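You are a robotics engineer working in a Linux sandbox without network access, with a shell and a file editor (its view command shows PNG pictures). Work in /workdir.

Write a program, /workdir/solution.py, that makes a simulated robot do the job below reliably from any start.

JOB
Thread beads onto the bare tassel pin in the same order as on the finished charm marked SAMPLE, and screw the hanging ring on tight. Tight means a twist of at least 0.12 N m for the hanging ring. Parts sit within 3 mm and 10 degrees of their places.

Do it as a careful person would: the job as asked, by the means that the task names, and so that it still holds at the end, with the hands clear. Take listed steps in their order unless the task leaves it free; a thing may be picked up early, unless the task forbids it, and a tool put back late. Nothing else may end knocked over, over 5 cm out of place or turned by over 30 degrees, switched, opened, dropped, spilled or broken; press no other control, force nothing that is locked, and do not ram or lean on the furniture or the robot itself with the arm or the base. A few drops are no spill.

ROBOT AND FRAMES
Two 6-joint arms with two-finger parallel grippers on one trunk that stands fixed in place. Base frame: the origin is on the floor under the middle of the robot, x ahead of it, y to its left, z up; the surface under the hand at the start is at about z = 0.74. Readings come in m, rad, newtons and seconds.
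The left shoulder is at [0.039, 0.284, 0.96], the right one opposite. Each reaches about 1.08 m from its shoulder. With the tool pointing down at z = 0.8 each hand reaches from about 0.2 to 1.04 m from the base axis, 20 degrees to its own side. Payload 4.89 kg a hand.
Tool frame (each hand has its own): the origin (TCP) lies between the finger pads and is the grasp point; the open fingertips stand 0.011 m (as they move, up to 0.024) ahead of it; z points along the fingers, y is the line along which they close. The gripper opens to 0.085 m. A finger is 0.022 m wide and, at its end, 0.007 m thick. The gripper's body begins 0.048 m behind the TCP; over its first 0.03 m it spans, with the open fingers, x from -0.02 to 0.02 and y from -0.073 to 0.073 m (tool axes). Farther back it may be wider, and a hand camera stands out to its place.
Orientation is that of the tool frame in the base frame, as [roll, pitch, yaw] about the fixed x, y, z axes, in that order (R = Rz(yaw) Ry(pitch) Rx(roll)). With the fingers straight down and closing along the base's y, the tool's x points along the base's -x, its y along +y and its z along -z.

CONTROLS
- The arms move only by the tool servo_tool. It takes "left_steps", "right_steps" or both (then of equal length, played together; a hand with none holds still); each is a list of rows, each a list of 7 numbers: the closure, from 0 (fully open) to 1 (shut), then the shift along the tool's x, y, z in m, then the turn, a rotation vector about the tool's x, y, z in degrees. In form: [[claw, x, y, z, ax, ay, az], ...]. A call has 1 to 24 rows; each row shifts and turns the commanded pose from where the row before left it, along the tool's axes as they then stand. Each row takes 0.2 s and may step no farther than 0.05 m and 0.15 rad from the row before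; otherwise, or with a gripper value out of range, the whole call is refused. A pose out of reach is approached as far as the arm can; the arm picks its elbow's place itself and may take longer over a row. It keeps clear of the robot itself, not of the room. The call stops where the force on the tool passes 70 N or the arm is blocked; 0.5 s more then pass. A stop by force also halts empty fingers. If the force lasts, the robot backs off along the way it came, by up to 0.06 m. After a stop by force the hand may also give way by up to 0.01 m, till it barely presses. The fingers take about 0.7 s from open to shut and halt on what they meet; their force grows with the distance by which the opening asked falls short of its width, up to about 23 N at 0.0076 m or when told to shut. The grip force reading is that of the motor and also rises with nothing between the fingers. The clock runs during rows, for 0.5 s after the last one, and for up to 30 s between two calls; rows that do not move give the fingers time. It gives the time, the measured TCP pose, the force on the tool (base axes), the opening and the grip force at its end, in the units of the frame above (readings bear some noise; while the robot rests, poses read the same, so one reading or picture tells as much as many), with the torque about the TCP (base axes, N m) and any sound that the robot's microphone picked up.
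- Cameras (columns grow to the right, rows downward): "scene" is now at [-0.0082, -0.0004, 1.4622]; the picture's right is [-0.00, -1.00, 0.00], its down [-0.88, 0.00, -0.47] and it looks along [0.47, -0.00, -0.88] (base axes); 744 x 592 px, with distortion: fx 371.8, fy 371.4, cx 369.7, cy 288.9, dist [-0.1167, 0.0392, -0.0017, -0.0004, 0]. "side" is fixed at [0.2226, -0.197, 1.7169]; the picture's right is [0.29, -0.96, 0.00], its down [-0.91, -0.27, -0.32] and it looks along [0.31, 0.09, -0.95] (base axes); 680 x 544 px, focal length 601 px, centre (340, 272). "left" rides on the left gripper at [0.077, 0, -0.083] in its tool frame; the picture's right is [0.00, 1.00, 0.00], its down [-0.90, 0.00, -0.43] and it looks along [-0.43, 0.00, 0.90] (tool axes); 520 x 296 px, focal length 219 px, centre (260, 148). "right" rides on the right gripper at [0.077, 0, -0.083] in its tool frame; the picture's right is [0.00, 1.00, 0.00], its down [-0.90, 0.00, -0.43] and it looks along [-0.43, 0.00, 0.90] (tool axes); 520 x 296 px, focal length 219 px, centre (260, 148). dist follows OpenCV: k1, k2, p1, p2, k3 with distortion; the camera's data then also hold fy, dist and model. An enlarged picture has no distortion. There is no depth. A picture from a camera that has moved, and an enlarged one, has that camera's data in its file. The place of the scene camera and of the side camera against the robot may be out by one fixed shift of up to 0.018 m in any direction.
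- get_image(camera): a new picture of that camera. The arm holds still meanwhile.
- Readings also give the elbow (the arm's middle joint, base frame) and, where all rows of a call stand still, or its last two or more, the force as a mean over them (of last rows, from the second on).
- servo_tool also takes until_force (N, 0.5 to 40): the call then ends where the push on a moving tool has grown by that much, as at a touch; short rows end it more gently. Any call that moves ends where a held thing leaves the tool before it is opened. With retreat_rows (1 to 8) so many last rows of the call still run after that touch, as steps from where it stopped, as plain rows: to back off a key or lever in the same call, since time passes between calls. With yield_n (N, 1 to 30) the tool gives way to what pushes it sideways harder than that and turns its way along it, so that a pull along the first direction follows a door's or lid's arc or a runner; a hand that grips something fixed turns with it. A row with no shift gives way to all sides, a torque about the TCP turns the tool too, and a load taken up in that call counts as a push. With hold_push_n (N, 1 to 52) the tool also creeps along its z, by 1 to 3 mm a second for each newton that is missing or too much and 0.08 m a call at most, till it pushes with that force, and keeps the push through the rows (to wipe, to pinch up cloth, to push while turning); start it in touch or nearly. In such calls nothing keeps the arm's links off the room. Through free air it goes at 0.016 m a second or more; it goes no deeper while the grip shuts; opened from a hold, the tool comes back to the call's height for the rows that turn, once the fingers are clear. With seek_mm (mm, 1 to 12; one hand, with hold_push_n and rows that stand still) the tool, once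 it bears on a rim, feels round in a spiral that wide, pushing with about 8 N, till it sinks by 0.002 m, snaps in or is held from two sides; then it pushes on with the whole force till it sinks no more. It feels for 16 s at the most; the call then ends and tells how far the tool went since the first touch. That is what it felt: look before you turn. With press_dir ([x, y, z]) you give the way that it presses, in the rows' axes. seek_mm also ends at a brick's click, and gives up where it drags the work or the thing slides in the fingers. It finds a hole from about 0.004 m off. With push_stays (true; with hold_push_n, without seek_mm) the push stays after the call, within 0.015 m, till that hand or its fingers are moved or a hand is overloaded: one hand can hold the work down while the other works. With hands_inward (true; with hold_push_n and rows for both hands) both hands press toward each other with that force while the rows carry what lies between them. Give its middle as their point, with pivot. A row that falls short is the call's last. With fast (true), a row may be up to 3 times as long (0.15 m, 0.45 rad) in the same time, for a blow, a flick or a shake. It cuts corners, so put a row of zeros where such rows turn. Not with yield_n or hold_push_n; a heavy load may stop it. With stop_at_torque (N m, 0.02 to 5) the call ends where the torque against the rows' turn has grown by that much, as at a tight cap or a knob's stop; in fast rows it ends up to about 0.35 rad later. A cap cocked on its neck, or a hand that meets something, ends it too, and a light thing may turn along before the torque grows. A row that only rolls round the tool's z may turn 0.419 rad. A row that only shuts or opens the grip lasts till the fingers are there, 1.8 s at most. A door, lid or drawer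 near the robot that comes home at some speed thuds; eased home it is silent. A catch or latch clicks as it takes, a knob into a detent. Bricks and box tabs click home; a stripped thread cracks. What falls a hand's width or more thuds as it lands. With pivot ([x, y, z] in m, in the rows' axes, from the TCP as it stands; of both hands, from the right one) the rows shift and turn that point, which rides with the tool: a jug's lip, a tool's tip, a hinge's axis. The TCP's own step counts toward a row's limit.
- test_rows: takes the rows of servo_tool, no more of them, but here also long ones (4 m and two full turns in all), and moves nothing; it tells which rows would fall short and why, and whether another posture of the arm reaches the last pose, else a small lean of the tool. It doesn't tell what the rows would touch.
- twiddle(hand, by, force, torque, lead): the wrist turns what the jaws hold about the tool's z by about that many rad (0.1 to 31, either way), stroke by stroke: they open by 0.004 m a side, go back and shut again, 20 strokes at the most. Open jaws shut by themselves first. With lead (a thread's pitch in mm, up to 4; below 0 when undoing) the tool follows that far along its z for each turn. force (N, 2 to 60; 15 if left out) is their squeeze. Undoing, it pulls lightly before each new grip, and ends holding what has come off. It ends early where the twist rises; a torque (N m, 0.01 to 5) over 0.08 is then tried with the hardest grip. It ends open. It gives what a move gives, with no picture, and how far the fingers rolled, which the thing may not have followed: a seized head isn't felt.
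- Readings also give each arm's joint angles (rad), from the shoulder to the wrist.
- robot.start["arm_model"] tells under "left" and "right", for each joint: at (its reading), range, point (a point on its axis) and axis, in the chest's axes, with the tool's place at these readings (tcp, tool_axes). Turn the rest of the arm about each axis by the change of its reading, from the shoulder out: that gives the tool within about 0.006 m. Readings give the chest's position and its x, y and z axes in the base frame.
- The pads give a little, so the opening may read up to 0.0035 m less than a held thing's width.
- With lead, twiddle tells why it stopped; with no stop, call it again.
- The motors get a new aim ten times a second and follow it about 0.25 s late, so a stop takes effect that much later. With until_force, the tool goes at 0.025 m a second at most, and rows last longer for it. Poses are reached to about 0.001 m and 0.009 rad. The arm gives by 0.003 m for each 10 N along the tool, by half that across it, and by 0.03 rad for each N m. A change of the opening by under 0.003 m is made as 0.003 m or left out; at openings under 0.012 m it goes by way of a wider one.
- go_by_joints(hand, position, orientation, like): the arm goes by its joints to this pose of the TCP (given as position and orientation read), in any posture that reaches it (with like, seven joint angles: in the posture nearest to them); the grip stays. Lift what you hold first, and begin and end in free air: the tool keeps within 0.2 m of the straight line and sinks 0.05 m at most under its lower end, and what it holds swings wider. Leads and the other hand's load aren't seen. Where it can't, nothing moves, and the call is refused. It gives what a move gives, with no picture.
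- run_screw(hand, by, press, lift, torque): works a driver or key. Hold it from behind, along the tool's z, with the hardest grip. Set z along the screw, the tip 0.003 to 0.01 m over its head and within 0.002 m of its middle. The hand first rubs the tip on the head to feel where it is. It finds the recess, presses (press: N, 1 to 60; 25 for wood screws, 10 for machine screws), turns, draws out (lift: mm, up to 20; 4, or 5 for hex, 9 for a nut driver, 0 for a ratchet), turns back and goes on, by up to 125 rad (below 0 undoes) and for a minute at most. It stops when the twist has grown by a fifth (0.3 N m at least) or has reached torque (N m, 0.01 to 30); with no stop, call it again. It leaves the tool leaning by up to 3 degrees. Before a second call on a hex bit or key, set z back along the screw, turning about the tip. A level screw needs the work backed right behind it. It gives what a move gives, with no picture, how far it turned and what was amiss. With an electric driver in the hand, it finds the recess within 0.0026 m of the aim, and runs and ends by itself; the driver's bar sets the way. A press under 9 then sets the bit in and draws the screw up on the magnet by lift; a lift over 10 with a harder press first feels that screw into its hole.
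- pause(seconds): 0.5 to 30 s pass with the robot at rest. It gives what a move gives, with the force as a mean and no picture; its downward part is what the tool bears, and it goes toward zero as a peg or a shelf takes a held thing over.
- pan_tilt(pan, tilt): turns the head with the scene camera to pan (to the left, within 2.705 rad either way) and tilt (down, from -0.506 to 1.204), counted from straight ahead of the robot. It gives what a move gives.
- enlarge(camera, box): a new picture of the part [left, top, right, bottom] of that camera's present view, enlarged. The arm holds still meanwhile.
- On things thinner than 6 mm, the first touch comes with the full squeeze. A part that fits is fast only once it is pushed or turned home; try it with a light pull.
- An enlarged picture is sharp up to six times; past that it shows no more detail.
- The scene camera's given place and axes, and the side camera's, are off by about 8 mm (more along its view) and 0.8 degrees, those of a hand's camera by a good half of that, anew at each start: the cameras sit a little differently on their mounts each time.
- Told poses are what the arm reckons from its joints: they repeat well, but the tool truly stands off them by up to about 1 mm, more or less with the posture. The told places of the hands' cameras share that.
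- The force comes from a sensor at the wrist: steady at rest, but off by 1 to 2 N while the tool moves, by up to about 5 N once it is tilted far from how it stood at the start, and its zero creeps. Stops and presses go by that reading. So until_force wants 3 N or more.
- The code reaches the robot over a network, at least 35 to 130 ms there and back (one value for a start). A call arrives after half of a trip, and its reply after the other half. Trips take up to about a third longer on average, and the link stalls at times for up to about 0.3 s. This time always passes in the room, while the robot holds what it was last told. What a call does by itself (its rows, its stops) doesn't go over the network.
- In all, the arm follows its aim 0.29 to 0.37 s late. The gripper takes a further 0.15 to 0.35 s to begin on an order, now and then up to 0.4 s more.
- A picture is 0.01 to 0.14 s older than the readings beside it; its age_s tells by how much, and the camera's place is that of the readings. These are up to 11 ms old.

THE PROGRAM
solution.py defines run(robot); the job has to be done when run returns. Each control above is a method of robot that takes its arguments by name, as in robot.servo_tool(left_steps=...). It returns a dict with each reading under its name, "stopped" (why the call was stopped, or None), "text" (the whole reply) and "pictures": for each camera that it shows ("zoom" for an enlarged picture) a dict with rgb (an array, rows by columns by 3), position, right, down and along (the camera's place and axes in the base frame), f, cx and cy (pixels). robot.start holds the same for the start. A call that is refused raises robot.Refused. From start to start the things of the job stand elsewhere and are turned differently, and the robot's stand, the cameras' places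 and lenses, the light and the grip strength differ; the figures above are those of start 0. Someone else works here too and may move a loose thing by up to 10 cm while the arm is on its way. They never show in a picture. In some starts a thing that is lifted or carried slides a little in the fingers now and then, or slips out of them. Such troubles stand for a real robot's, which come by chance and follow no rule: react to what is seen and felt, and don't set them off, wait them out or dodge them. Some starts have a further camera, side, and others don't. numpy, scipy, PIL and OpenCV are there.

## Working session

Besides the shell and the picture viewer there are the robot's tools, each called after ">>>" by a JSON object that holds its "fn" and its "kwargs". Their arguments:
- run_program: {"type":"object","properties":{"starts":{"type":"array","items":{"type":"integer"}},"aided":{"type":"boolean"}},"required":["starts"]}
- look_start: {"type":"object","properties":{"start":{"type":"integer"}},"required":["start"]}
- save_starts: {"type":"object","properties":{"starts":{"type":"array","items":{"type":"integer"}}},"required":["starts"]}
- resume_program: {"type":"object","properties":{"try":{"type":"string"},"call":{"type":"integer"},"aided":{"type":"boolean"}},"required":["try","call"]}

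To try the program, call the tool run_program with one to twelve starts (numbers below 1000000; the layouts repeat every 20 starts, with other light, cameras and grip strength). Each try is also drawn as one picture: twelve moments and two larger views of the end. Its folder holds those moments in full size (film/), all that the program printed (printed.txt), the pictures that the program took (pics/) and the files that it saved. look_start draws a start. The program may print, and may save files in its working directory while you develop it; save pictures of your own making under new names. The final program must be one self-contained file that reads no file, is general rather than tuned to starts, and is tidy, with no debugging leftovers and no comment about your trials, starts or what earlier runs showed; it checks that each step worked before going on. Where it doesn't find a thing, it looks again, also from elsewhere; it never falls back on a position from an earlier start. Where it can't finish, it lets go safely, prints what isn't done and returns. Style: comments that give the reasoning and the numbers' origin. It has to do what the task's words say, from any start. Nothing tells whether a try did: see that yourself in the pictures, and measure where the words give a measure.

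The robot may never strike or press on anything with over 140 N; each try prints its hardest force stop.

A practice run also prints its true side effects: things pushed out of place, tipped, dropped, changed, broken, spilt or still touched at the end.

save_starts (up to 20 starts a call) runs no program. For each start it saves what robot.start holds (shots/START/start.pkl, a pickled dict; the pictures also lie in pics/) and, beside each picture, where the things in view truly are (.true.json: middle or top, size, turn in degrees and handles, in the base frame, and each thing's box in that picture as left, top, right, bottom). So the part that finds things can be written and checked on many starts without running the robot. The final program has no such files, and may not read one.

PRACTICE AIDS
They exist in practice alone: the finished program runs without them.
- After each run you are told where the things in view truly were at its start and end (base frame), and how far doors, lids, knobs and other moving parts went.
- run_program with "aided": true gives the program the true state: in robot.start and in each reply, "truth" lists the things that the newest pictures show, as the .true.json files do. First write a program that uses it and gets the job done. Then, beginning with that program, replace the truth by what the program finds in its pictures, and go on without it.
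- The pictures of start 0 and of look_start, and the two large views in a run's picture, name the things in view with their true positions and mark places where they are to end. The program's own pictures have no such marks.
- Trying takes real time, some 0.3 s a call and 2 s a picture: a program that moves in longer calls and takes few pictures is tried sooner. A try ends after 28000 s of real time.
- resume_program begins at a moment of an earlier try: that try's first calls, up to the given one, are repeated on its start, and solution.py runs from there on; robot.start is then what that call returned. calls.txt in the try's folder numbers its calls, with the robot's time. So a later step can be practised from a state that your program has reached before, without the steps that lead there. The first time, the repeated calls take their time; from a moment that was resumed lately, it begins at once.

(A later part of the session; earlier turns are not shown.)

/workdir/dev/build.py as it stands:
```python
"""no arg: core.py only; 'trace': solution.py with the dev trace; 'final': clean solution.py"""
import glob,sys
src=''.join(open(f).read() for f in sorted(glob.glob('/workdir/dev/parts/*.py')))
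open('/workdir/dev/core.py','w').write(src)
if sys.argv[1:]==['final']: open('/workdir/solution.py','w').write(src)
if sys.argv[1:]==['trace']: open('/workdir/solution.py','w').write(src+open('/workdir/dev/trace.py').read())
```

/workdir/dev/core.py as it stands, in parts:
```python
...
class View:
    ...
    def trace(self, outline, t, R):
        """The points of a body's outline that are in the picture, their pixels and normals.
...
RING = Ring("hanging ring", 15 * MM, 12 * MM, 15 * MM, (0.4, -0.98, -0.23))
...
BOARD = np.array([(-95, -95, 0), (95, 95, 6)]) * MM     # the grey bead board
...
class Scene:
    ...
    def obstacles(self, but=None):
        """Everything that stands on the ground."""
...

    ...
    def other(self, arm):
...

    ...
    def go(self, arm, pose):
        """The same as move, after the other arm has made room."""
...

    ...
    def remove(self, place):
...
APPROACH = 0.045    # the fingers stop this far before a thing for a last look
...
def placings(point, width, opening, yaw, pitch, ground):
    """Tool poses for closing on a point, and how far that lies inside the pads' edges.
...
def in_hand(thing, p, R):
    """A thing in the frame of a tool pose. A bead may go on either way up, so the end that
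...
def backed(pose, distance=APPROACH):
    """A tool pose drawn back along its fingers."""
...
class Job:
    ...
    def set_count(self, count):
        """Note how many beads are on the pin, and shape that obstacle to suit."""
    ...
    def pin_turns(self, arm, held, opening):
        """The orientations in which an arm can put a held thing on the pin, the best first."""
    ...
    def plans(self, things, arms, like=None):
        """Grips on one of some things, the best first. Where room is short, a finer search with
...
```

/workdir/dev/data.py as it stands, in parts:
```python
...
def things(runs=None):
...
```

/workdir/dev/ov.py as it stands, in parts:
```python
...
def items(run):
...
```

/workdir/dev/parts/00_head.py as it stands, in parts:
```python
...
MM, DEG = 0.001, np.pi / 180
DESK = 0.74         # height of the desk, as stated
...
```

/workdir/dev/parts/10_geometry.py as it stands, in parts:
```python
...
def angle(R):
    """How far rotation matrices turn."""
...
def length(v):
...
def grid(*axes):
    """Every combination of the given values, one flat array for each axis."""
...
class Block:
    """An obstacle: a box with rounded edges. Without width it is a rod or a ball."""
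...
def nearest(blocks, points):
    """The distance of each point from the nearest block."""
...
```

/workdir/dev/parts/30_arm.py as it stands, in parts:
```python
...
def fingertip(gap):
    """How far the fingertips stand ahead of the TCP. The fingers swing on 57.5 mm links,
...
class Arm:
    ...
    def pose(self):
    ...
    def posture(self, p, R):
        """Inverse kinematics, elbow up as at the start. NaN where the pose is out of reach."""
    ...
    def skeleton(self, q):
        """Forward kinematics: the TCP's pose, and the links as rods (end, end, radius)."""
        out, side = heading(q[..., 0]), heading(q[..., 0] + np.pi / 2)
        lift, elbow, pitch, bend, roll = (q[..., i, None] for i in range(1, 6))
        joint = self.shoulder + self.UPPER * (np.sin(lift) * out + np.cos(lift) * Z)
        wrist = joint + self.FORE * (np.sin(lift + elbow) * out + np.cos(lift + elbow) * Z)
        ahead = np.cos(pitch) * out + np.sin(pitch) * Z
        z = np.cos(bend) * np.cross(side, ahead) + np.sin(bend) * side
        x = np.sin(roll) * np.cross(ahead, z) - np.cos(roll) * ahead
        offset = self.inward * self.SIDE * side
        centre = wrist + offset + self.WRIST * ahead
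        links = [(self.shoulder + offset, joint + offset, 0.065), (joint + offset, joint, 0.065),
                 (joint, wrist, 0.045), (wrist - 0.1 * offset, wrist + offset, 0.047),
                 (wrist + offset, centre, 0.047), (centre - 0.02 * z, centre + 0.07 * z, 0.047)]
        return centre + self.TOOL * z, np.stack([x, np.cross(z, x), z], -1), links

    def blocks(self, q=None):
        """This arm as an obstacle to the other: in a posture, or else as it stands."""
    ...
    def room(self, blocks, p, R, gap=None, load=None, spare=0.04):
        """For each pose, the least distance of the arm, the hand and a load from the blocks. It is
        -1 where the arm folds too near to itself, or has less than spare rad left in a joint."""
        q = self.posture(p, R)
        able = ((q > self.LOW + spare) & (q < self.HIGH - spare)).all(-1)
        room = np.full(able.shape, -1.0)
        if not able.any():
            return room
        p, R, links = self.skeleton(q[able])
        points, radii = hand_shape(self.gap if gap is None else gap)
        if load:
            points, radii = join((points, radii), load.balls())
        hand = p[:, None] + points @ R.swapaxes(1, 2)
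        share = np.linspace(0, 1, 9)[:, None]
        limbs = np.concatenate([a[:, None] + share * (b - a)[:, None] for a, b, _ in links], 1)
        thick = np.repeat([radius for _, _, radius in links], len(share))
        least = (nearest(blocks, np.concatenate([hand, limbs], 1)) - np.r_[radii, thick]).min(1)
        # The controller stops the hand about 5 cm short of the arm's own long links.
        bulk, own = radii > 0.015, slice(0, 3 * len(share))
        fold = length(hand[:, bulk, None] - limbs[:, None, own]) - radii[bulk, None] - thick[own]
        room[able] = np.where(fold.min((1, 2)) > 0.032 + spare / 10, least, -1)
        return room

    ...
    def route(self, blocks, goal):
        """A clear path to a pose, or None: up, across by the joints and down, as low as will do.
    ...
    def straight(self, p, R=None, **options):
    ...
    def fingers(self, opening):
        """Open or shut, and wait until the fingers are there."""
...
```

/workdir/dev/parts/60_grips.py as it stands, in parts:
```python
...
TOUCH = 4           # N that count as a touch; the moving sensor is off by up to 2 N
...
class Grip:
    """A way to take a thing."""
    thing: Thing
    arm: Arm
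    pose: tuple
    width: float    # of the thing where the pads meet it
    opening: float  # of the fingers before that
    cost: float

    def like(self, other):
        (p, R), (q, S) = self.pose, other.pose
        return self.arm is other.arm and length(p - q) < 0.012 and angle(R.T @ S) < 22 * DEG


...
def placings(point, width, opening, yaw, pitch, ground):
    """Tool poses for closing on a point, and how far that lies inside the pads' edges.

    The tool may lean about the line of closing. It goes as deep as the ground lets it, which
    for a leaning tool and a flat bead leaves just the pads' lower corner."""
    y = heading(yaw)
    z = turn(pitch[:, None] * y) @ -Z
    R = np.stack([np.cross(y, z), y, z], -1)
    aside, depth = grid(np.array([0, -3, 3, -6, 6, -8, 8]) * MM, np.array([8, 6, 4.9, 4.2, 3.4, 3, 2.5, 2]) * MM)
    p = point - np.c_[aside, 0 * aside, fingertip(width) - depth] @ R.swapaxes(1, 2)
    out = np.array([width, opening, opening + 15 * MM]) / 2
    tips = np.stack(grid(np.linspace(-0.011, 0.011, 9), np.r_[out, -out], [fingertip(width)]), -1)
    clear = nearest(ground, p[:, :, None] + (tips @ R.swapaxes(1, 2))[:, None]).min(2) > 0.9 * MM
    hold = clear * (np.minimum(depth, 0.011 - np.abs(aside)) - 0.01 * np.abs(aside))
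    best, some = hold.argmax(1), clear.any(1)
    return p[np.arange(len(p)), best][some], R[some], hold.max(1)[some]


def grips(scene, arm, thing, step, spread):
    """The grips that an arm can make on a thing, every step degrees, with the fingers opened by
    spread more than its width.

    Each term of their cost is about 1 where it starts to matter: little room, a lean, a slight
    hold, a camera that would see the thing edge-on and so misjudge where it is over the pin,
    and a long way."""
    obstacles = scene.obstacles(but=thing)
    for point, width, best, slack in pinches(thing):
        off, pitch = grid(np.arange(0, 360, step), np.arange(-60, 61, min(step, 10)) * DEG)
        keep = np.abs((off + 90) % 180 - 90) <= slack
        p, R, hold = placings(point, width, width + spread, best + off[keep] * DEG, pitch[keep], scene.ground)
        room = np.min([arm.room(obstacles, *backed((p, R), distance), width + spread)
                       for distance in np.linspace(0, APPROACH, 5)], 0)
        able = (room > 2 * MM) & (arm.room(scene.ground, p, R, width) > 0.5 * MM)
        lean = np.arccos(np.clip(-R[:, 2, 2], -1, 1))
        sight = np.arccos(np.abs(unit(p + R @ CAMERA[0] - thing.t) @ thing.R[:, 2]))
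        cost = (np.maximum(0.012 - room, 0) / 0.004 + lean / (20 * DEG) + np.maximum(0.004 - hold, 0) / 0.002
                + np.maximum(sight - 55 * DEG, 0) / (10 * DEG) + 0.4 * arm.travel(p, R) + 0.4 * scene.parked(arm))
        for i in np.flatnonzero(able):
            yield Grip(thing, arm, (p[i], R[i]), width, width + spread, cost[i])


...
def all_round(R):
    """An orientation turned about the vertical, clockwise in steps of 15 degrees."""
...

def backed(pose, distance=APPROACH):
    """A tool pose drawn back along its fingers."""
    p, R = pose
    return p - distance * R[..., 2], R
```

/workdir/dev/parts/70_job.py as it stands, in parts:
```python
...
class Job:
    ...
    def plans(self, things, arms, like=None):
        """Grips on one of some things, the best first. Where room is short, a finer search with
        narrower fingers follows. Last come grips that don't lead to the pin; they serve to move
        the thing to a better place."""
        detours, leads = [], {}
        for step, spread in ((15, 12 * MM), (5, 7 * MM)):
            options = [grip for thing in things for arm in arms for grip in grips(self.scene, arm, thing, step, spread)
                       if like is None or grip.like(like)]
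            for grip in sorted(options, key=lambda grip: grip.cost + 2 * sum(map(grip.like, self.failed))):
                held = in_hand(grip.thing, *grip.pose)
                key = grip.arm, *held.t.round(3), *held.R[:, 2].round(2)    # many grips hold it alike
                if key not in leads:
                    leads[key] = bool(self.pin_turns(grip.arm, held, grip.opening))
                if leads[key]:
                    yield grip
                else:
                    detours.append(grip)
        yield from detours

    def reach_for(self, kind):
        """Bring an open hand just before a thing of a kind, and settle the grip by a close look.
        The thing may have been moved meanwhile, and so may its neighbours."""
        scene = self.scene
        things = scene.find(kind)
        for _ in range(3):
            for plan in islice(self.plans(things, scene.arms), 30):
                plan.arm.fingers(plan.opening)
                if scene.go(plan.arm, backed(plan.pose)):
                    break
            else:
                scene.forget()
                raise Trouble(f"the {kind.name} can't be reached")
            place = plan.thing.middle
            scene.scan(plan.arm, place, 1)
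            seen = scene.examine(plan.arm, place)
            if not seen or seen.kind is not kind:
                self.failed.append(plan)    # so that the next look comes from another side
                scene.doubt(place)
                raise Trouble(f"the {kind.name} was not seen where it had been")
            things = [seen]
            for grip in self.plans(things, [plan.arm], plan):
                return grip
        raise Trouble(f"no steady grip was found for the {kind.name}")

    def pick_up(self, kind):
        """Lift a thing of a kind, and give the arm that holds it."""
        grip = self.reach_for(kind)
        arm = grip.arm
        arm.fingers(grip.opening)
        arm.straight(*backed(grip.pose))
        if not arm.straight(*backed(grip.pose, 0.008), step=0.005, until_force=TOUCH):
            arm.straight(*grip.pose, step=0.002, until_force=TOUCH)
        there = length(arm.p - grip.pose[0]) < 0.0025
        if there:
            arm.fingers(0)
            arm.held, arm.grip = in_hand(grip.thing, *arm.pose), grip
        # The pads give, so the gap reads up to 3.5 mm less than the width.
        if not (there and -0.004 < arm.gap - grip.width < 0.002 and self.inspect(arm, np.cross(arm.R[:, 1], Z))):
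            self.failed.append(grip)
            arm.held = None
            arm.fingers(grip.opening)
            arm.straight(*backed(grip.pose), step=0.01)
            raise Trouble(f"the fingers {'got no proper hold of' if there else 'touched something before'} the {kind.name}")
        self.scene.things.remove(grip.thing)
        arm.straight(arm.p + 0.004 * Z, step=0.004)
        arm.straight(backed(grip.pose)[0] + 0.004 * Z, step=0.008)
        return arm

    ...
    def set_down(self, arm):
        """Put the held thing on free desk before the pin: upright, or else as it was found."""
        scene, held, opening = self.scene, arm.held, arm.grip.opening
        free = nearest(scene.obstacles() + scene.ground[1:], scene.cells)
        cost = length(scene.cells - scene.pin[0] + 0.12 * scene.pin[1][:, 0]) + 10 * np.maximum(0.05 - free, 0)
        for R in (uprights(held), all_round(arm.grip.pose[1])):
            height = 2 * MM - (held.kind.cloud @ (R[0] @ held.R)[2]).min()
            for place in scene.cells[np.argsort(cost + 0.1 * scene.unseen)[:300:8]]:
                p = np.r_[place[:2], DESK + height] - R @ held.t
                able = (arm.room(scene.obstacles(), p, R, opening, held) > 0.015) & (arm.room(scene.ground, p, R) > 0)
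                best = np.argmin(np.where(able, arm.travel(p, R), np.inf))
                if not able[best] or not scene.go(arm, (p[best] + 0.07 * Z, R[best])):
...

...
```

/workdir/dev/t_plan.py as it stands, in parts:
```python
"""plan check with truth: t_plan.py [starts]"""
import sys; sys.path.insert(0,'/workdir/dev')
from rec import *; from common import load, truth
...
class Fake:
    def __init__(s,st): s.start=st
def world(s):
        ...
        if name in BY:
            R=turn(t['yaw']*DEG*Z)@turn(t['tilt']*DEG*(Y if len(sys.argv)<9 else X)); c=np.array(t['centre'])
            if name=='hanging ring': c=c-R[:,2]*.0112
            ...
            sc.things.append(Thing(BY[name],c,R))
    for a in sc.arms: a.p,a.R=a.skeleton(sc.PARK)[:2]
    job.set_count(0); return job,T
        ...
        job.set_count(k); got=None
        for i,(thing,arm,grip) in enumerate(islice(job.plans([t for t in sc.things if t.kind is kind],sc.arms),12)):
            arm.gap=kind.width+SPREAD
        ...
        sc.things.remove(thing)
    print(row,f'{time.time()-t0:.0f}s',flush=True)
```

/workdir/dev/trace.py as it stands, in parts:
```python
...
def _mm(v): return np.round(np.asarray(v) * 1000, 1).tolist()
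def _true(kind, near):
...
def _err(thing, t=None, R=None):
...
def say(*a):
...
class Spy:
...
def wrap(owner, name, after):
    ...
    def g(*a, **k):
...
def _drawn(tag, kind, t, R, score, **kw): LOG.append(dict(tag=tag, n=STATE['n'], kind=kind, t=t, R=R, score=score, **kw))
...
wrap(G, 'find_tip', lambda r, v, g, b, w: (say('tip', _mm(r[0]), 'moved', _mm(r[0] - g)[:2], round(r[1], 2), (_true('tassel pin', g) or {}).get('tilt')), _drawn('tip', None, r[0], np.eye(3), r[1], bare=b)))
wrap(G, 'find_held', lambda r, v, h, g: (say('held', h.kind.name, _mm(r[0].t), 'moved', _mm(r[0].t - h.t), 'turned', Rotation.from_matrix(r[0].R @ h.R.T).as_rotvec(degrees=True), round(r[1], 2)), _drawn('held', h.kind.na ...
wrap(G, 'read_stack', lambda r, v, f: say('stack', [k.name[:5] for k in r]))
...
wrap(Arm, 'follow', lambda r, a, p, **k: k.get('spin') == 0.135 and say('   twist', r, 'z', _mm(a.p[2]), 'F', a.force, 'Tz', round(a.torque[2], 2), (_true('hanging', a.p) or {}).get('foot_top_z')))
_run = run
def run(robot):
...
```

```bash
cd /workdir; python - <<'E'
s=open('dev/t_plan.py').read()
s=s.replace("    def __init__(s,st): s.start=st","    Refused=KeyError\n    def __init__(s,st): s.start=st")
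s=s.replace("    for a in sc.arms: a.p","""    if sc.board is None and s%20 in (3,12):
        sc.board=np.r_[{3:(1.005,.161),12:(.922,.137)}[s%20],DESK],pin[1]; sc.ground.append(Block(*sc.board,*BOARD+[(-MM,-MM,0),(MM,MM,0)]))
    for a in sc.arms: a.p""")
a=s.index("        for i,(thing,arm,grip)"); b=s.index("    print(row")
s=s[:a]+'''        for i,g in enumerate(islice(job.plans([t for t in sc.things if t.kind is kind],sc.arms),30)):
            arm=g.arm; arm.gap=g.opening
            if arm.route(sc.ground+sc.obstacles()+sc.other(arm).blocks(),backed(g.pose)): got=1; break
        if not got: row+=f'| {kind.name[:3]} NONE{np.round([t for t in sc.things if t.kind is kind][0].t[:2],2).tolist()} '; continue
        row+=f"| {kind.name[:3]} {arm.name[0]}{np.degrees(np.arccos(-g.pose[1][2,2])):.0f}"+('F' if g.opening-g.width<.01 else '')+('' if job.pin_turns(arm,in_hand(g.thing,*g.pose),g.opening) else ' DETOUR')+(f' #{i}' if i else '')+' '
        sc.things.remove(g.thing)
'''+s[b:]
open('dev/t_plan.py','w').write(s)

s=open('dev/trace.py').read()
a=s.index("wrap(G, 'find_held'"); b=s.index("_run = run")
s=s[:a]+'''wrap(G, 'find_held', lambda r, v, h, g, w: (say('held', h.kind.name, _mm(r[0].t), 'moved', _mm(r[0].t - h.t), 'turned', Rotation.from_matrix(r[0].R @ h.R.T).as_rotvec(degrees=True), round(r[1], 2)), _drawn('held', h.kind.name, r[0].t, r[0].R, r[1], t0=h.t, R0=h.R, way=w)))
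wrap(G, 'read_stack', lambda r, v, f: say('stack', [k.name[:5] for k in r]))
wrap(Job, 'inspect', lambda r, a, w: STATE.get('truth') and say('   inspect', r, _err(a.held, a.p + a.R @ a.held.t, a.R @ a.held.R))); Job.inspect = staticmethod(Job.inspect)
wrap(Job, 'reach_for', lambda r, j, k: say('== grip', k.name, r.arm.name, 'lean', round(np.degrees(np.arccos(-r.pose[1][2, 2]))), 'open', _mm(r.opening - r.width), _mm(in_hand(r.thing, *r.pose).t), r.arm.posture(*r.pose).round(1).tolist()))
wrap(Job, 'entered', lambda r, j, a, h: say('entered', _mm(r), 'F', a.force))
wrap(Job, 'set_down', lambda r, j, a: say('set down', _mm(a.p)))
wrap(Job, 'line_up', lambda r, j, a: r or say('NOT LINED UP'))
wrap(Job, 'sight_pin', lambda r, j, a, k: r or say('PIN NOT SIGHTED'))
wrap(Arm, 'fingers', lambda r, a, o: say('fingers', _mm(o), _mm(a.gap), 'z', _mm(a.p[2]), 'F', a.force, 'Tz', round(a.torque[2], 2)))
for _n in ('thread_bead', 'pick_up', 'screw', 'seat_ring', 'let_go', 'put_on'): wrap(Job, _n, lambda *a: None)
wrap(Arm, 'follow', lambda r, a, p, **k: k.get('spin') == 0.135 and say('   twist', r, 'z', _mm(a.p[2]), 'F', a.force, 'Tz', round(a.torque[2], 2), (_true('hanging', a.p) or {}).get('foot_top_z')))
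'''+s[b:]
open('dev/trace.py','w').write(s)
E
(python dev/t_plan.py 0 1 2 3 4 5 6 7 8 9 > /tmp/p1 2>&1 &  python dev/t_plan.py 10 11 12 13 14 15 16 17 18 19 >/tmp/p2 2>&1; wait); cat /tmp/p1 /tmp/p2
```

```text
 0 | gol l0 | red l10 | lon r0 | bla r0 | ros r0 | whi r0 | gre l0 | gol r20 | han r0  9s
 1 | gol r0 | red r0 | lon r10 | bla r0 | ros r20 | whi r20 | gre l0 | gol r0 | han r10  8s
 2 | gol r0 | red r0 | lon r0 | bla r0 | ros r0 | whi r10 | gre l0 | gol l0 | han r0  8s
 3 | gol l0 | red l0 | lon l0 | bla NONE[1.03, 0.24] | ros l0 | whi l0 | gre l0 | gol l30 | han l0  10s
 4 | gol r0 | red r0 | lon l0 | bla l30 | ros r0 | whi r10 | gre r0 | gol r20 | han l0  7s
 5 | gol l0 | red r0 | lon r20 | bla r0 | ros r0 | whi r0 | gre l0 | gol r20 | han r0  8s
 6 | gol l0 | red r10 | lon r10 | bla r0 | ros r0 | whi r10 | gre r0 | gol l0 | han r0  8s
 7 | gol l0 | red r20 | lon r0 | bla l0 | ros r0 | whi r0 | gre l0 | gol l0 | han r0  8s
 8 | gol r10 | red r0 | lon l20 DETOUR | bla r0 | ros r0 | whi r0 | gre l0 | gol r20 | han l0  9s
 9 | gol l0 | red r0 | lon r0 | bla r10 | ros r0 | whi l0 | gre r0 | gol l10 | han r0  8s
10 | gol r0 | red r10 | lon r0 | bla l0 | ros r0 | whi r0 | gre r50 | gol r10 | han r20  7s
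11 | gol l0 | red r0 | lon r10 | bla r0 | ros r10 | whi r10 | gre l0 | gol r0 | han r0  9s
12 | gol l0 | red l10 | lon l20 | bla l15F | ros l10 | whi l0 | gre l10 | gol l0 | han l0  10s
13 | gol l0 | red l0 | lon r10 | bla r0 | ros r10 | whi r0 | gre r0 | gol r20 | han r0  8s
14 | gol r0 | red r20 | lon r0 | bla r0 | ros r0 | whi r0 | gre l0 | gol r0 | han r0  8s
15 | gol r0 | red r10 | lon r0 | bla l0 | ros r10 | whi r0 | gre r10 | gol r0 | han r0  8s
16 | gol r0 | red r0 | lon r10 | bla r0 | ros r0 | whi r10 | gre l0 | gol r0 | han l0  9s
17 | gol r0 | red r0 | lon r10 | bla r0 | ros r0 | whi r0 | gre l0 | gol l0 | han r20  8s
18 | gol l0 | red r0 | lon r10 | bla l0 | ros r10 | whi r20 | gre l0 | gol r0 | han r10  8s
19 | gol r0 | red r0 | lon l0 | bla l0 | ros r20 | whi r0 | gre r10 | gol r10 | han l10  8s
```

```bash
cd /workdir; cat > dev/t_why.py <<'E'
import sys; sys.path.insert(0,'/workdir/dev')
from t_plan import *
s,name=int(sys.argv[1]),sys.argv[2]
job,T=world(s); sc=job.scene
th=[t for t in sc.things if t.kind.name.startswith(name)][0]
n=job.order.index(th.kind) if th.kind is not RING else 8
for k in job.order[:n]: sc.things.remove([t for t in sc.things if t.kind is k][0])
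job.set_count(n)
print('pin',sc.pin[0],'sample',sc.sample[0],'thing',th.t,'in desk frame',(th.t-sc.pin[0])@sc.pin[1])
print([(t.kind.name,((t.t-th.t)*1e3).round()[:2].tolist()) for t in sc.things])
off,pitch=grid(np.arange(0,360,5)*DEG,np.arange(-75,76,5)*DEG); w=th.kind.width
p,R,hold=placings(th.t,w,w+.007,off,pitch,sc.ground); print(len(p))
for arm in sc.arms:
    q=arm.posture(p,R); ok=((q>arm.LOW+.04)&(q<arm.HIGH-.04)).all(-1); print(arm.name,'ik',ok.sum())
    if not ok.any(): continue
    groups=dict(ground=sc.ground,**{f'w{i}':[b] for i,b in enumerate(sc.walls)},stands=sc.stands,sample=sc.charms[:1],pin=sc.charms[1:],loose=[b for t in sc.things if t is not th for b in t.blocks()])
    rooms={k:np.min([arm.room(b,*backed((p,R),d),w+.007*(k!='ground')) for d in (0,APPROACH)],0) for k,b in groups.items()}
    tot=np.min([v+(.0015 if k=='ground' else 0) for k,v in rooms.items()],0)
    for i in np.argsort(-tot)[:10]:
        print('  lean',round(np.degrees(np.arccos(-R[i,2,2]))),'hold',round(hold[i]*1e3,1),q[i].round(2),{k:round(v[i]*1e3,1) for k,v in rooms.items() if v[i]<.02})
E
python dev/t_why.py 3 black; python dev/t_why.py 12 black
```

```text
pin [0.812 0.303 0.74 ] sample [0.734 0.465 0.74 ] thing [1.034  0.236  0.7505] in desk frame [ 0.1096 -0.2044  0.0105]
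[('black disc', [0.0, 0.0]), ('rose quartz', [-268.0, -90.0]), ('white disc', [-370.0, 120.0]), ('green jade', [-317.0, 74.0]), ('gold spacer', [-380.0, 38.0]), ('hanging ring', [-163.0, -151.0])]
2088
left ik 381
  lean 20 hold 2.4 [-0.02  1.4   0.34  0.33 -0.11 -2.84] {'ground': np.float64(1.1), 'sample': np.float64(3.5), 'pin': np.float64(0.6)}
  lean 20 hold 2.4 [-0.02  1.4   0.34  0.33 -0.11  0.31] {'ground': np.float64(1.1), 'sample': np.float64(3.5), 'pin': np.float64(0.6)}
  lean 20 hold 2.4 [-0.06  1.42  0.3   0.35  0.05 -0.14] {'ground': np.float64(1.1), 'pin': np.float64(-0.8)}
  lean 20 hold 2.4 [-0.02  1.41  0.32  0.32 -0.14 -2.74] {'ground': np.float64(1.1), 'sample': np.float64(-1.5), 'pin': np.float64(3.2)}
  lean 20 hold 2.4 [-0.02  1.41  0.32  0.32 -0.14  0.4 ] {'ground': np.float64(1.1), 'sample': np.float64(-1.5), 'pin': np.float64(3.2)}
  lean 20 hold 2.4 [-0.03  1.39  0.35  0.34 -0.08  0.22] {'ground': np.float64(1.1), 'sample': np.float64(8.6), 'pin': np.float64(-1.6)}
  lean 20 hold 2.4 [-0.03  1.39  0.35  0.34 -0.08 -2.93] {'ground': np.float64(1.1), 'sample': np.float64(8.6), 'pin': np.float64(-1.6)}
  lean 20 hold 2.4 [-0.04  1.39  0.35  0.35 -0.05  0.13] {'ground': np.float64(1.1), 'sample': np.float64(13.8), 'pin': np.float64(-1.9)}
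  lean 20 hold 2.4 [-0.06  1.41  0.33  0.35  0.02 -0.05] {'ground': np.float64(1.1), 'pin': np.float64(-2.3)}
  lean 20 hold 2.4 [-0.05  1.4   0.34  0.35 -0.01  0.04] {'ground': np.float64(1.1), 'sample': np.float64(18.9), 'pin': np.float64(-2.9)}
right ik 0
pin [0.812 0.303 0.74 ] sample [0.734 0.465 0.74 ] thing [0.952  0.331  0.7445] in desk frame [ 0.1188 -0.0792  0.0045]
[('black disc', [0.0, 0.0]), ('rose quartz', [-82.0, 57.0]), ('white disc', [-192.0, -200.0]), ('green jade', [-116.0, -110.0]), ('gold spacer', [-364.0, -68.0]), ('hanging ring', [-343.0, -6.0])]
2088
left ik 1062
  lean 15 hold 2.4 [-0.02  1.33  0.4  -0.03  0.26  1.46] {'ground': np.float64(1.3), 'sample': np.float64(8.2), 'pin': np.float64(4.7)}
  lean 15 hold 2.4 [-0.02  1.33  0.4  -0.03  0.26 -1.68] {'ground': np.float64(1.3), 'sample': np.float64(8.2), 'pin': np.float64(4.7)}
  lean 25 hold 2.4 [ 0.17  1.13  0.89  0.12 -0.42  1.27] {'ground': np.float64(1.0), 'w4': np.float64(5.2), 'w5': np.float64(11.1), 'sample': np.float64(2.3)}
  lean 25 hold 2.4 [ 0.17  1.13  0.89  0.12 -0.42 -1.87] {'ground': np.float64(1.0), 'w4': np.float64(5.2), 'w5': np.float64(11.1), 'sample': np.float64(2.3)}
  lean 25 hold 2.4 [ 0.17  1.14  0.84  0.08 -0.43 -1.77] {'ground': np.float64(1.0), 'w4': np.float64(2.1), 'w5': np.float64(2.0), 'sample': np.float64(13.1)}
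  lean 25 hold 2.4 [ 0.17  1.14  0.84  0.08 -0.43  1.37] {'ground': np.float64(1.0), 'w4': np.float64(1.5), 'w5': np.float64(2.0), 'sample': np.float64(13.1)}
  lean 20 hold 2.4 [ 0.14  1.16  0.79  0.07 -0.34  1.35] {'ground': np.float64(1.1), 'w4': np.float64(5.0), 'w5': np.float64(7.4), 'sample': np.float64(0.7)}
  lean 20 hold 2.4 [ 0.14  1.16  0.79  0.07 -0.34 -1.79] {'ground': np.float64(1.1), 'w4': np.float64(12.0), 'w5': np.float64(7.4), 'sample': np.float64(0.7)}
  lean 20 hold 2.4 [ 0.14  1.17  0.75  0.04 -0.35 -1.7 ] {'ground': np.float64(1.1), 'w4': np.float64(10.7), 'w5': np.float64(0.2), 'sample': np.float64(1.0)}
  lean 20 hold 2.4 [ 0.14  1.17  0.75  0.04 -0.35  1.45] {'ground': np.float64(1.1), 'w4': np.float64(-0.6), 'w5': np.float64(0.2), 'sample': np.float64(1.0)}
right ik 0
```

```bash
cd /workdir; python - <<'E'
def sub(f,pairs):
    s=open(f).read()
    for a,b in pairs:
        assert s.count(a)==1,(f,a,s.count(a))
        s=s.replace(a,b)
    open(f,'w').write(s)
sub('dev/parts/60_grips.py',[
('''    pose: tuple
    width: float    # of the thing where the pads meet it
    opening: float  # of the fingers before that
    cost: float

    def like(self, other):
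        (p, R), (q, S) = self.pose, other.pose
        return self.arm is other.arm and length(p - q) < 0.012 and angle(R.T @ S) < 22 * DEG
''','''    p: np.ndarray
    R: np.ndarray
    way: np.ndarray     # the direction from which the hand comes
    width: float        # of the thing where the pads meet it
    opening: float      # of the fingers before that
    cost: float

    def before(self, distance=APPROACH):
        return self.p + distance * self.way, self.R

    def like(self, other):
        return (self.arm is other.arm and length(self.before()[0] - other.before()[0]) < 0.018
                and angle(self.R.T @ other.R) < 22 * DEG)
'''),
('''    tips = np.stack(grid(np.linspace(-0.011, 0.011, 9), np.r_[out, -out], [fingertip(width)]), -1)
    clear = nearest(ground, p[:, :, None] + (tips @ R.swapaxes(1, 2))[:, None]).min(2) > 0.9 * MM
''','''    tips = np.stack(grid(np.linspace(-0.011, 0.011, 9), np.r_[out, -out], [fingertip(width)]), -1) @ R.swapaxes(1, 2)
    clear = np.stack([nearest(ground, p[:, [i]] + tips).min(1) for i in range(len(depth))], 1) > 0.9 * MM
'''),
('''    """The grips that an arm can make on a thing, every step degrees, with the fingers opened by
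    spread more than its width.
''','''    """The grips that an arm can make on a thing, every step degrees, with the fingers opened by
    spread more than its width. The hand comes along its fingers, or from straight above if that
    leaves more room.
'''),
('''np.arange(-60, 61, min(step, 10)) * DEG)''','''np.arange(-60, 61, step * 2 / 3) * DEG)'''),
('''        room = np.min([arm.room(obstacles, *backed((p, R), distance), width + spread)
                       for distance in np.linspace(0, APPROACH, 5)], 0)
        able = (room > 2 * MM) & (arm.room(scene.ground, p, R, width) > 0.5 * MM)
''','''        along, above = (np.min([arm.room(obstacles, p + distance * way, R, width + spread)
                                for distance in np.linspace(0, APPROACH, 4)], 0) for way in (-R[..., 2], Z))
        upward = (along < 0.012) & (above > along)
        room, way = np.where(upward, above, along), np.where(upward[:, None], Z, -R[..., 2])
        able = (room > 2 * MM) & (arm.room(scene.ground, p, R, width) > 0.5 * MM)
'''),
('''Grip(thing, arm, (p[i], R[i]), width,''','''Grip(thing, arm, p[i], R[i], way[i], width,'''),
('''

def backed(pose, distance=APPROACH):
    """A tool pose drawn back along its fingers."""
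    p, R = pose
    return p - distance * R[..., 2], R
''',''),
])
sub('dev/parts/70_job.py',[
('in_hand(grip.thing, *grip.pose)','in_hand(grip.thing, grip.p, grip.R)'),
('scene.go(plan.arm, backed(plan.pose))','scene.go(plan.arm, plan.before())'),
('''        arm.straight(*backed(grip.pose))
        if not arm.straight(*backed(grip.pose, 0.008), step=0.005, until_force=TOUCH):
            arm.straight(*grip.pose, step=0.002, until_force=TOUCH)
        there = length(arm.p - grip.pose[0]) < 0.0025
''','''        arm.straight(*grip.before())
        if not arm.straight(*grip.before(0.008), step=0.005, until_force=TOUCH):
            arm.straight(*grip.before(0), step=0.002, until_force=TOUCH)
        there = length(arm.p - grip.p) < 0.0025
'''),
('arm.straight(*backed(grip.pose), step=0.01)','arm.straight(*grip.before(), step=0.01)'),
('''        arm.straight(arm.p + 0.004 * Z, step=0.004)
        arm.straight(backed(grip.pose)[0] + 0.004 * Z, step=0.008)
''','''        arm.straight(*grip.before(), step=0.008)
'''),
('all_round(arm.grip.pose[1])','all_round(arm.grip.R)'),
])
s=open('dev/t_plan.py').read()
s=s.replace('backed(g.pose)','g.before()').replace('g.pose[1]','g.R').replace('*g.pose','g.p,g.R').replace("+('F' if","+('U' if g.way[2]==1 and g.R[2,2]>-.999 else '')+('F' if")
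open('dev/t_plan.py','w').write(s)
s=open('dev/trace.py').read()
s=s.replace('r.pose[1]','r.R').replace('*r.pose','r.p, r.R').replace("'open', _mm","'way', round(r.way[2], 2), 'open', _mm")
open('dev/trace.py','w').write(s)
E
python dev/build.py; (python dev/t_plan.py 3 4 8 0 1 > /tmp/p1 2>&1 &  python dev/t_plan.py 12 10 17 18 7 >/tmp/p2 2>&1; wait); cat /tmp/p1 /tmp/p2
```

```text
 3 | gol l0 | red l0 | lon l0 | bla NONE[1.03, 0.24] | ros l0 | whi l0 | gre l0 | gol l30 | han l0  10s
 4 | gol r0 | red r0 | lon l0 | bla NONE[0.7, -0.16] | ros r0 | whi NONE[0.5, -0.27] | gre r0 | gol r20 | han l0  8s
 8 | gol r10 | red r0 | lon l20 | bla r0 | ros r0 | whi r0 | gre l0 | gol r20 | han l0  8s
 0 | gol l0 | red l10 | lon r0 | bla r0 | ros r0 | whi r0 | gre l0 | gol r20 | han r0  9s
 1 | gol r0 | red r0 | lon r10 | bla r0 | ros r20 | whi r20 | gre l0 | gol r0 | han r10  9s
12 | gol l0 | red l10 | lon l20 | bla l23UF | ros l10 | whi l0 | gre l10 | gol l0 | han l0  11s
10 | gol r0 | red r10 | lon r0 | bla l0 | ros r0 | whi r0 | gre r50 | gol r10 | han r20  7s
17 | gol r0 | red r0 | lon r10 | bla r0 | ros r0 | whi r0 | gre l0 | gol l0 | han r20  9s
18 | gol l0 | red r0 | lon r10 | bla l0 | ros r10 | whi r20 | gre l0 | gol r0 | han r10  8s
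 7 | gol l0 | red r23F | lon r0 | bla l0 | ros r0 | whi r0 | gre l0 | gol l0 | han r0  10s
```

```bash
cd /workdir; sed -i 's/(Y if len(sys.argv)<9 else X)/X/' dev/t_plan.py; sed -i 's/np.arange(-75,76,5)/np.arange(-30,31,1)/; s/arm.room(b,\*backed((p,R),d),/arm.room(b,p+d*Z,R,/; s/round(v\[i\]\*1e3,1)/float(round(v[i]*1e3,1))/' dev/t_why.py; python dev/t_why.py 3 black
```

```text
pin [0.812 0.303 0.74 ] sample [0.734 0.465 0.74 ] thing [1.034  0.236  0.7505] in desk frame [ 0.1096 -0.2044  0.0105]
[('black disc', [0.0, 0.0]), ('rose quartz', [-268.0, -90.0]), ('white disc', [-370.0, 120.0]), ('green jade', [-317.0, 74.0]), ('gold spacer', [-380.0, 38.0]), ('hanging ring', [-163.0, -151.0])]
4392
left ik 305
  lean 20 hold 2.4 [-0.06  1.42  0.3   0.35  0.05 -0.14] {'ground': 1.1, 'pin': 1.7}
  lean 20 hold 2.4 [-0.02  1.4   0.34  0.33 -0.11 -2.84] {'ground': 1.1, 'sample': 3.5, 'pin': 1.7}
  lean 20 hold 2.4 [-0.02  1.4   0.34  0.33 -0.11  0.31] {'ground': 1.1, 'sample': 3.5, 'pin': 1.7}
  lean 20 hold 2.4 [-0.03  1.39  0.35  0.34 -0.08  0.22] {'ground': 1.1, 'sample': 8.6, 'pin': 0.4}
  lean 20 hold 2.4 [-0.03  1.39  0.35  0.34 -0.08 -2.93] {'ground': 1.1, 'sample': 8.6, 'pin': 0.4}
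  lean 20 hold 2.4 [-0.04  1.39  0.35  0.35 -0.05  0.13] {'ground': 1.1, 'sample': 13.8, 'pin': 0.2}
  lean 20 hold 2.4 [-0.06  1.41  0.33  0.35  0.02 -0.05] {'ground': 1.1, 'pin': 0.0}
  lean 20 hold 2.4 [-0.05  1.4   0.34  0.35 -0.01  0.04] {'ground': 1.1, 'sample': 18.9, 'pin': -0.6}
  lean 21 hold 2.4 [-0.07  1.41  0.32  0.36  0.09  2.91] {'ground': 1.1, 'pin': -0.8}
  lean 21 hold 2.4 [-0.07  1.41  0.32  0.36  0.09 -0.23] {'ground': 1.1, 'pin': -0.8}
right ik 0
```

```bash
cd /workdir; python - <<'E'
def sub(f,pairs):
    s=open(f).read()
    for a,b in pairs:
        assert s.count(a)==1,(f,a,s.count(a))
        s=s.replace(a,b)
    open(f,'w').write(s)
sub('dev/parts/30_arm.py',[
('''(joint, wrist, 0.045), (wrist - 0.1 * offset, wrist + offset, 0.047),
                 (wrist + offset, centre, 0.047), (centre - 0.02 * z, centre + 0.07 * z, 0.047)]''',
 '''(joint, wrist, 0.043), (wrist - 0.15 * offset, wrist + offset, 0.043),
                 (wrist + offset, centre, 0.043), (centre - 0.02 * z, centre + 0.07 * z, 0.045)]'''),
('np.linspace(0, 1, 9)[:, None]','np.linspace(0, 1, 13)[:, None]'),
('> 0.032 + spare','> 0.034 + spare'),
])
E
python dev/build.py;  python dev/t_why.py 3 black; (python dev/t_plan.py 3 4 8 0 1 > /tmp/p1 2>&1 &  python dev/t_plan.py 12 10 17 18 7 >/tmp/p2 2>&1; wait); cat /tmp/p1 /tmp/p2
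```

```text
pin [0.812 0.303 0.74 ] sample [0.734 0.465 0.74 ] thing [1.034  0.236  0.7505] in desk frame [ 0.1096 -0.2044  0.0105]
[('black disc', [0.0, 0.0]), ('rose quartz', [-268.0, -90.0]), ('white disc', [-370.0, 120.0]), ('green jade', [-317.0, 74.0]), ('gold spacer', [-380.0, 38.0]), ('hanging ring', [-163.0, -151.0])]
4392
left ik 305
  lean 20 hold 2.4 [-0.05  1.4   0.34  0.35 -0.01  0.04] {'ground': 1.1, 'pin': 3.4}
  lean 20 hold 2.4 [-0.03  1.39  0.35  0.34 -0.08 -2.93] {'ground': 1.1, 'sample': 9.6, 'pin': 4.3}
  lean 20 hold 2.4 [-0.02  1.4   0.34  0.33 -0.11  0.31] {'ground': 1.1, 'sample': 4.4, 'pin': 5.8}
  lean 20 hold 2.4 [-0.02  1.4   0.34  0.33 -0.11 -2.84] {'ground': 1.1, 'sample': 4.4, 'pin': 5.8}
  lean 20 hold 2.4 [-0.06  1.42  0.3   0.35  0.05 -0.14] {'ground': 1.1, 'pin': 5.0}
  lean 20 hold 2.4 [-0.03  1.39  0.35  0.34 -0.08  0.22] {'ground': 1.1, 'sample': 9.6, 'pin': 4.3}
  lean 20 hold 2.4 [-0.06  1.41  0.33  0.35  0.02 -0.05] {'ground': 1.1, 'pin': 4.1}
  lean 20 hold 2.4 [-0.04  1.39  0.35  0.35 -0.05  0.13] {'ground': 1.1, 'sample': 14.9, 'pin': 3.7}
  lean 21 hold 2.4 [-0.07  1.41  0.32  0.36  0.09  2.91] {'ground': 1.1, 'pin': 3.4}
  lean 21 hold 2.4 [-0.07  1.41  0.32  0.36  0.09 -0.23] {'ground': 1.1, 'pin': 3.4}
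right ik 0
 3 | gol l0 | red l0 | lon l0 | bla l20U | ros l0 | whi l0 | gre l0 | gol l30 | han l0  6s
 4 | gol r0 | red r10 | lon l0 | bla l30 | ros r0 | whi r10 | gre r0 | gol r20 | han l0  7s
 8 | gol r10 | red r0 | lon l20 DETOUR | bla r0 | ros r0 | whi r0 | gre l0 | gol r10 | han l0  9s
 0 | gol l0 | red l10 | lon r0 | bla r0 | ros r0 | whi r0 | gre l0 | gol r20 | han r0  9s
 1 | gol r0 | red r0 | lon r10 | bla r0 | ros r10U | whi r20 | gre l0 | gol r0 | han r10  8s
12 | gol l0 | red l10 | lon l20 | bla l20U | ros l10 | whi l0 | gre l10 | gol l0 | han l0  6s
10 | gol r0 | red r10 | lon r0 | bla l0 | ros r0 | whi r0 | gre r50 | gol r10 | han r10  7s
17 | gol r0 | red r0 | lon r10 | bla r0 | ros r0 | whi r0 | gre l0 | gol l0 | han r20  8s
18 | gol l0 | red r0 | lon r10 | bla l0 | ros r10 | whi r20 | gre l0 | gol r0 | han r10  8s
 7 | gol l0 | red r20 | lon r0 | bla l0 | ros r0 | whi r0 | gre l0 | gol l0 | han r0  8s
```

```bash
cd /workdir; python dev/build.py trace
```

```text
(no output)
```

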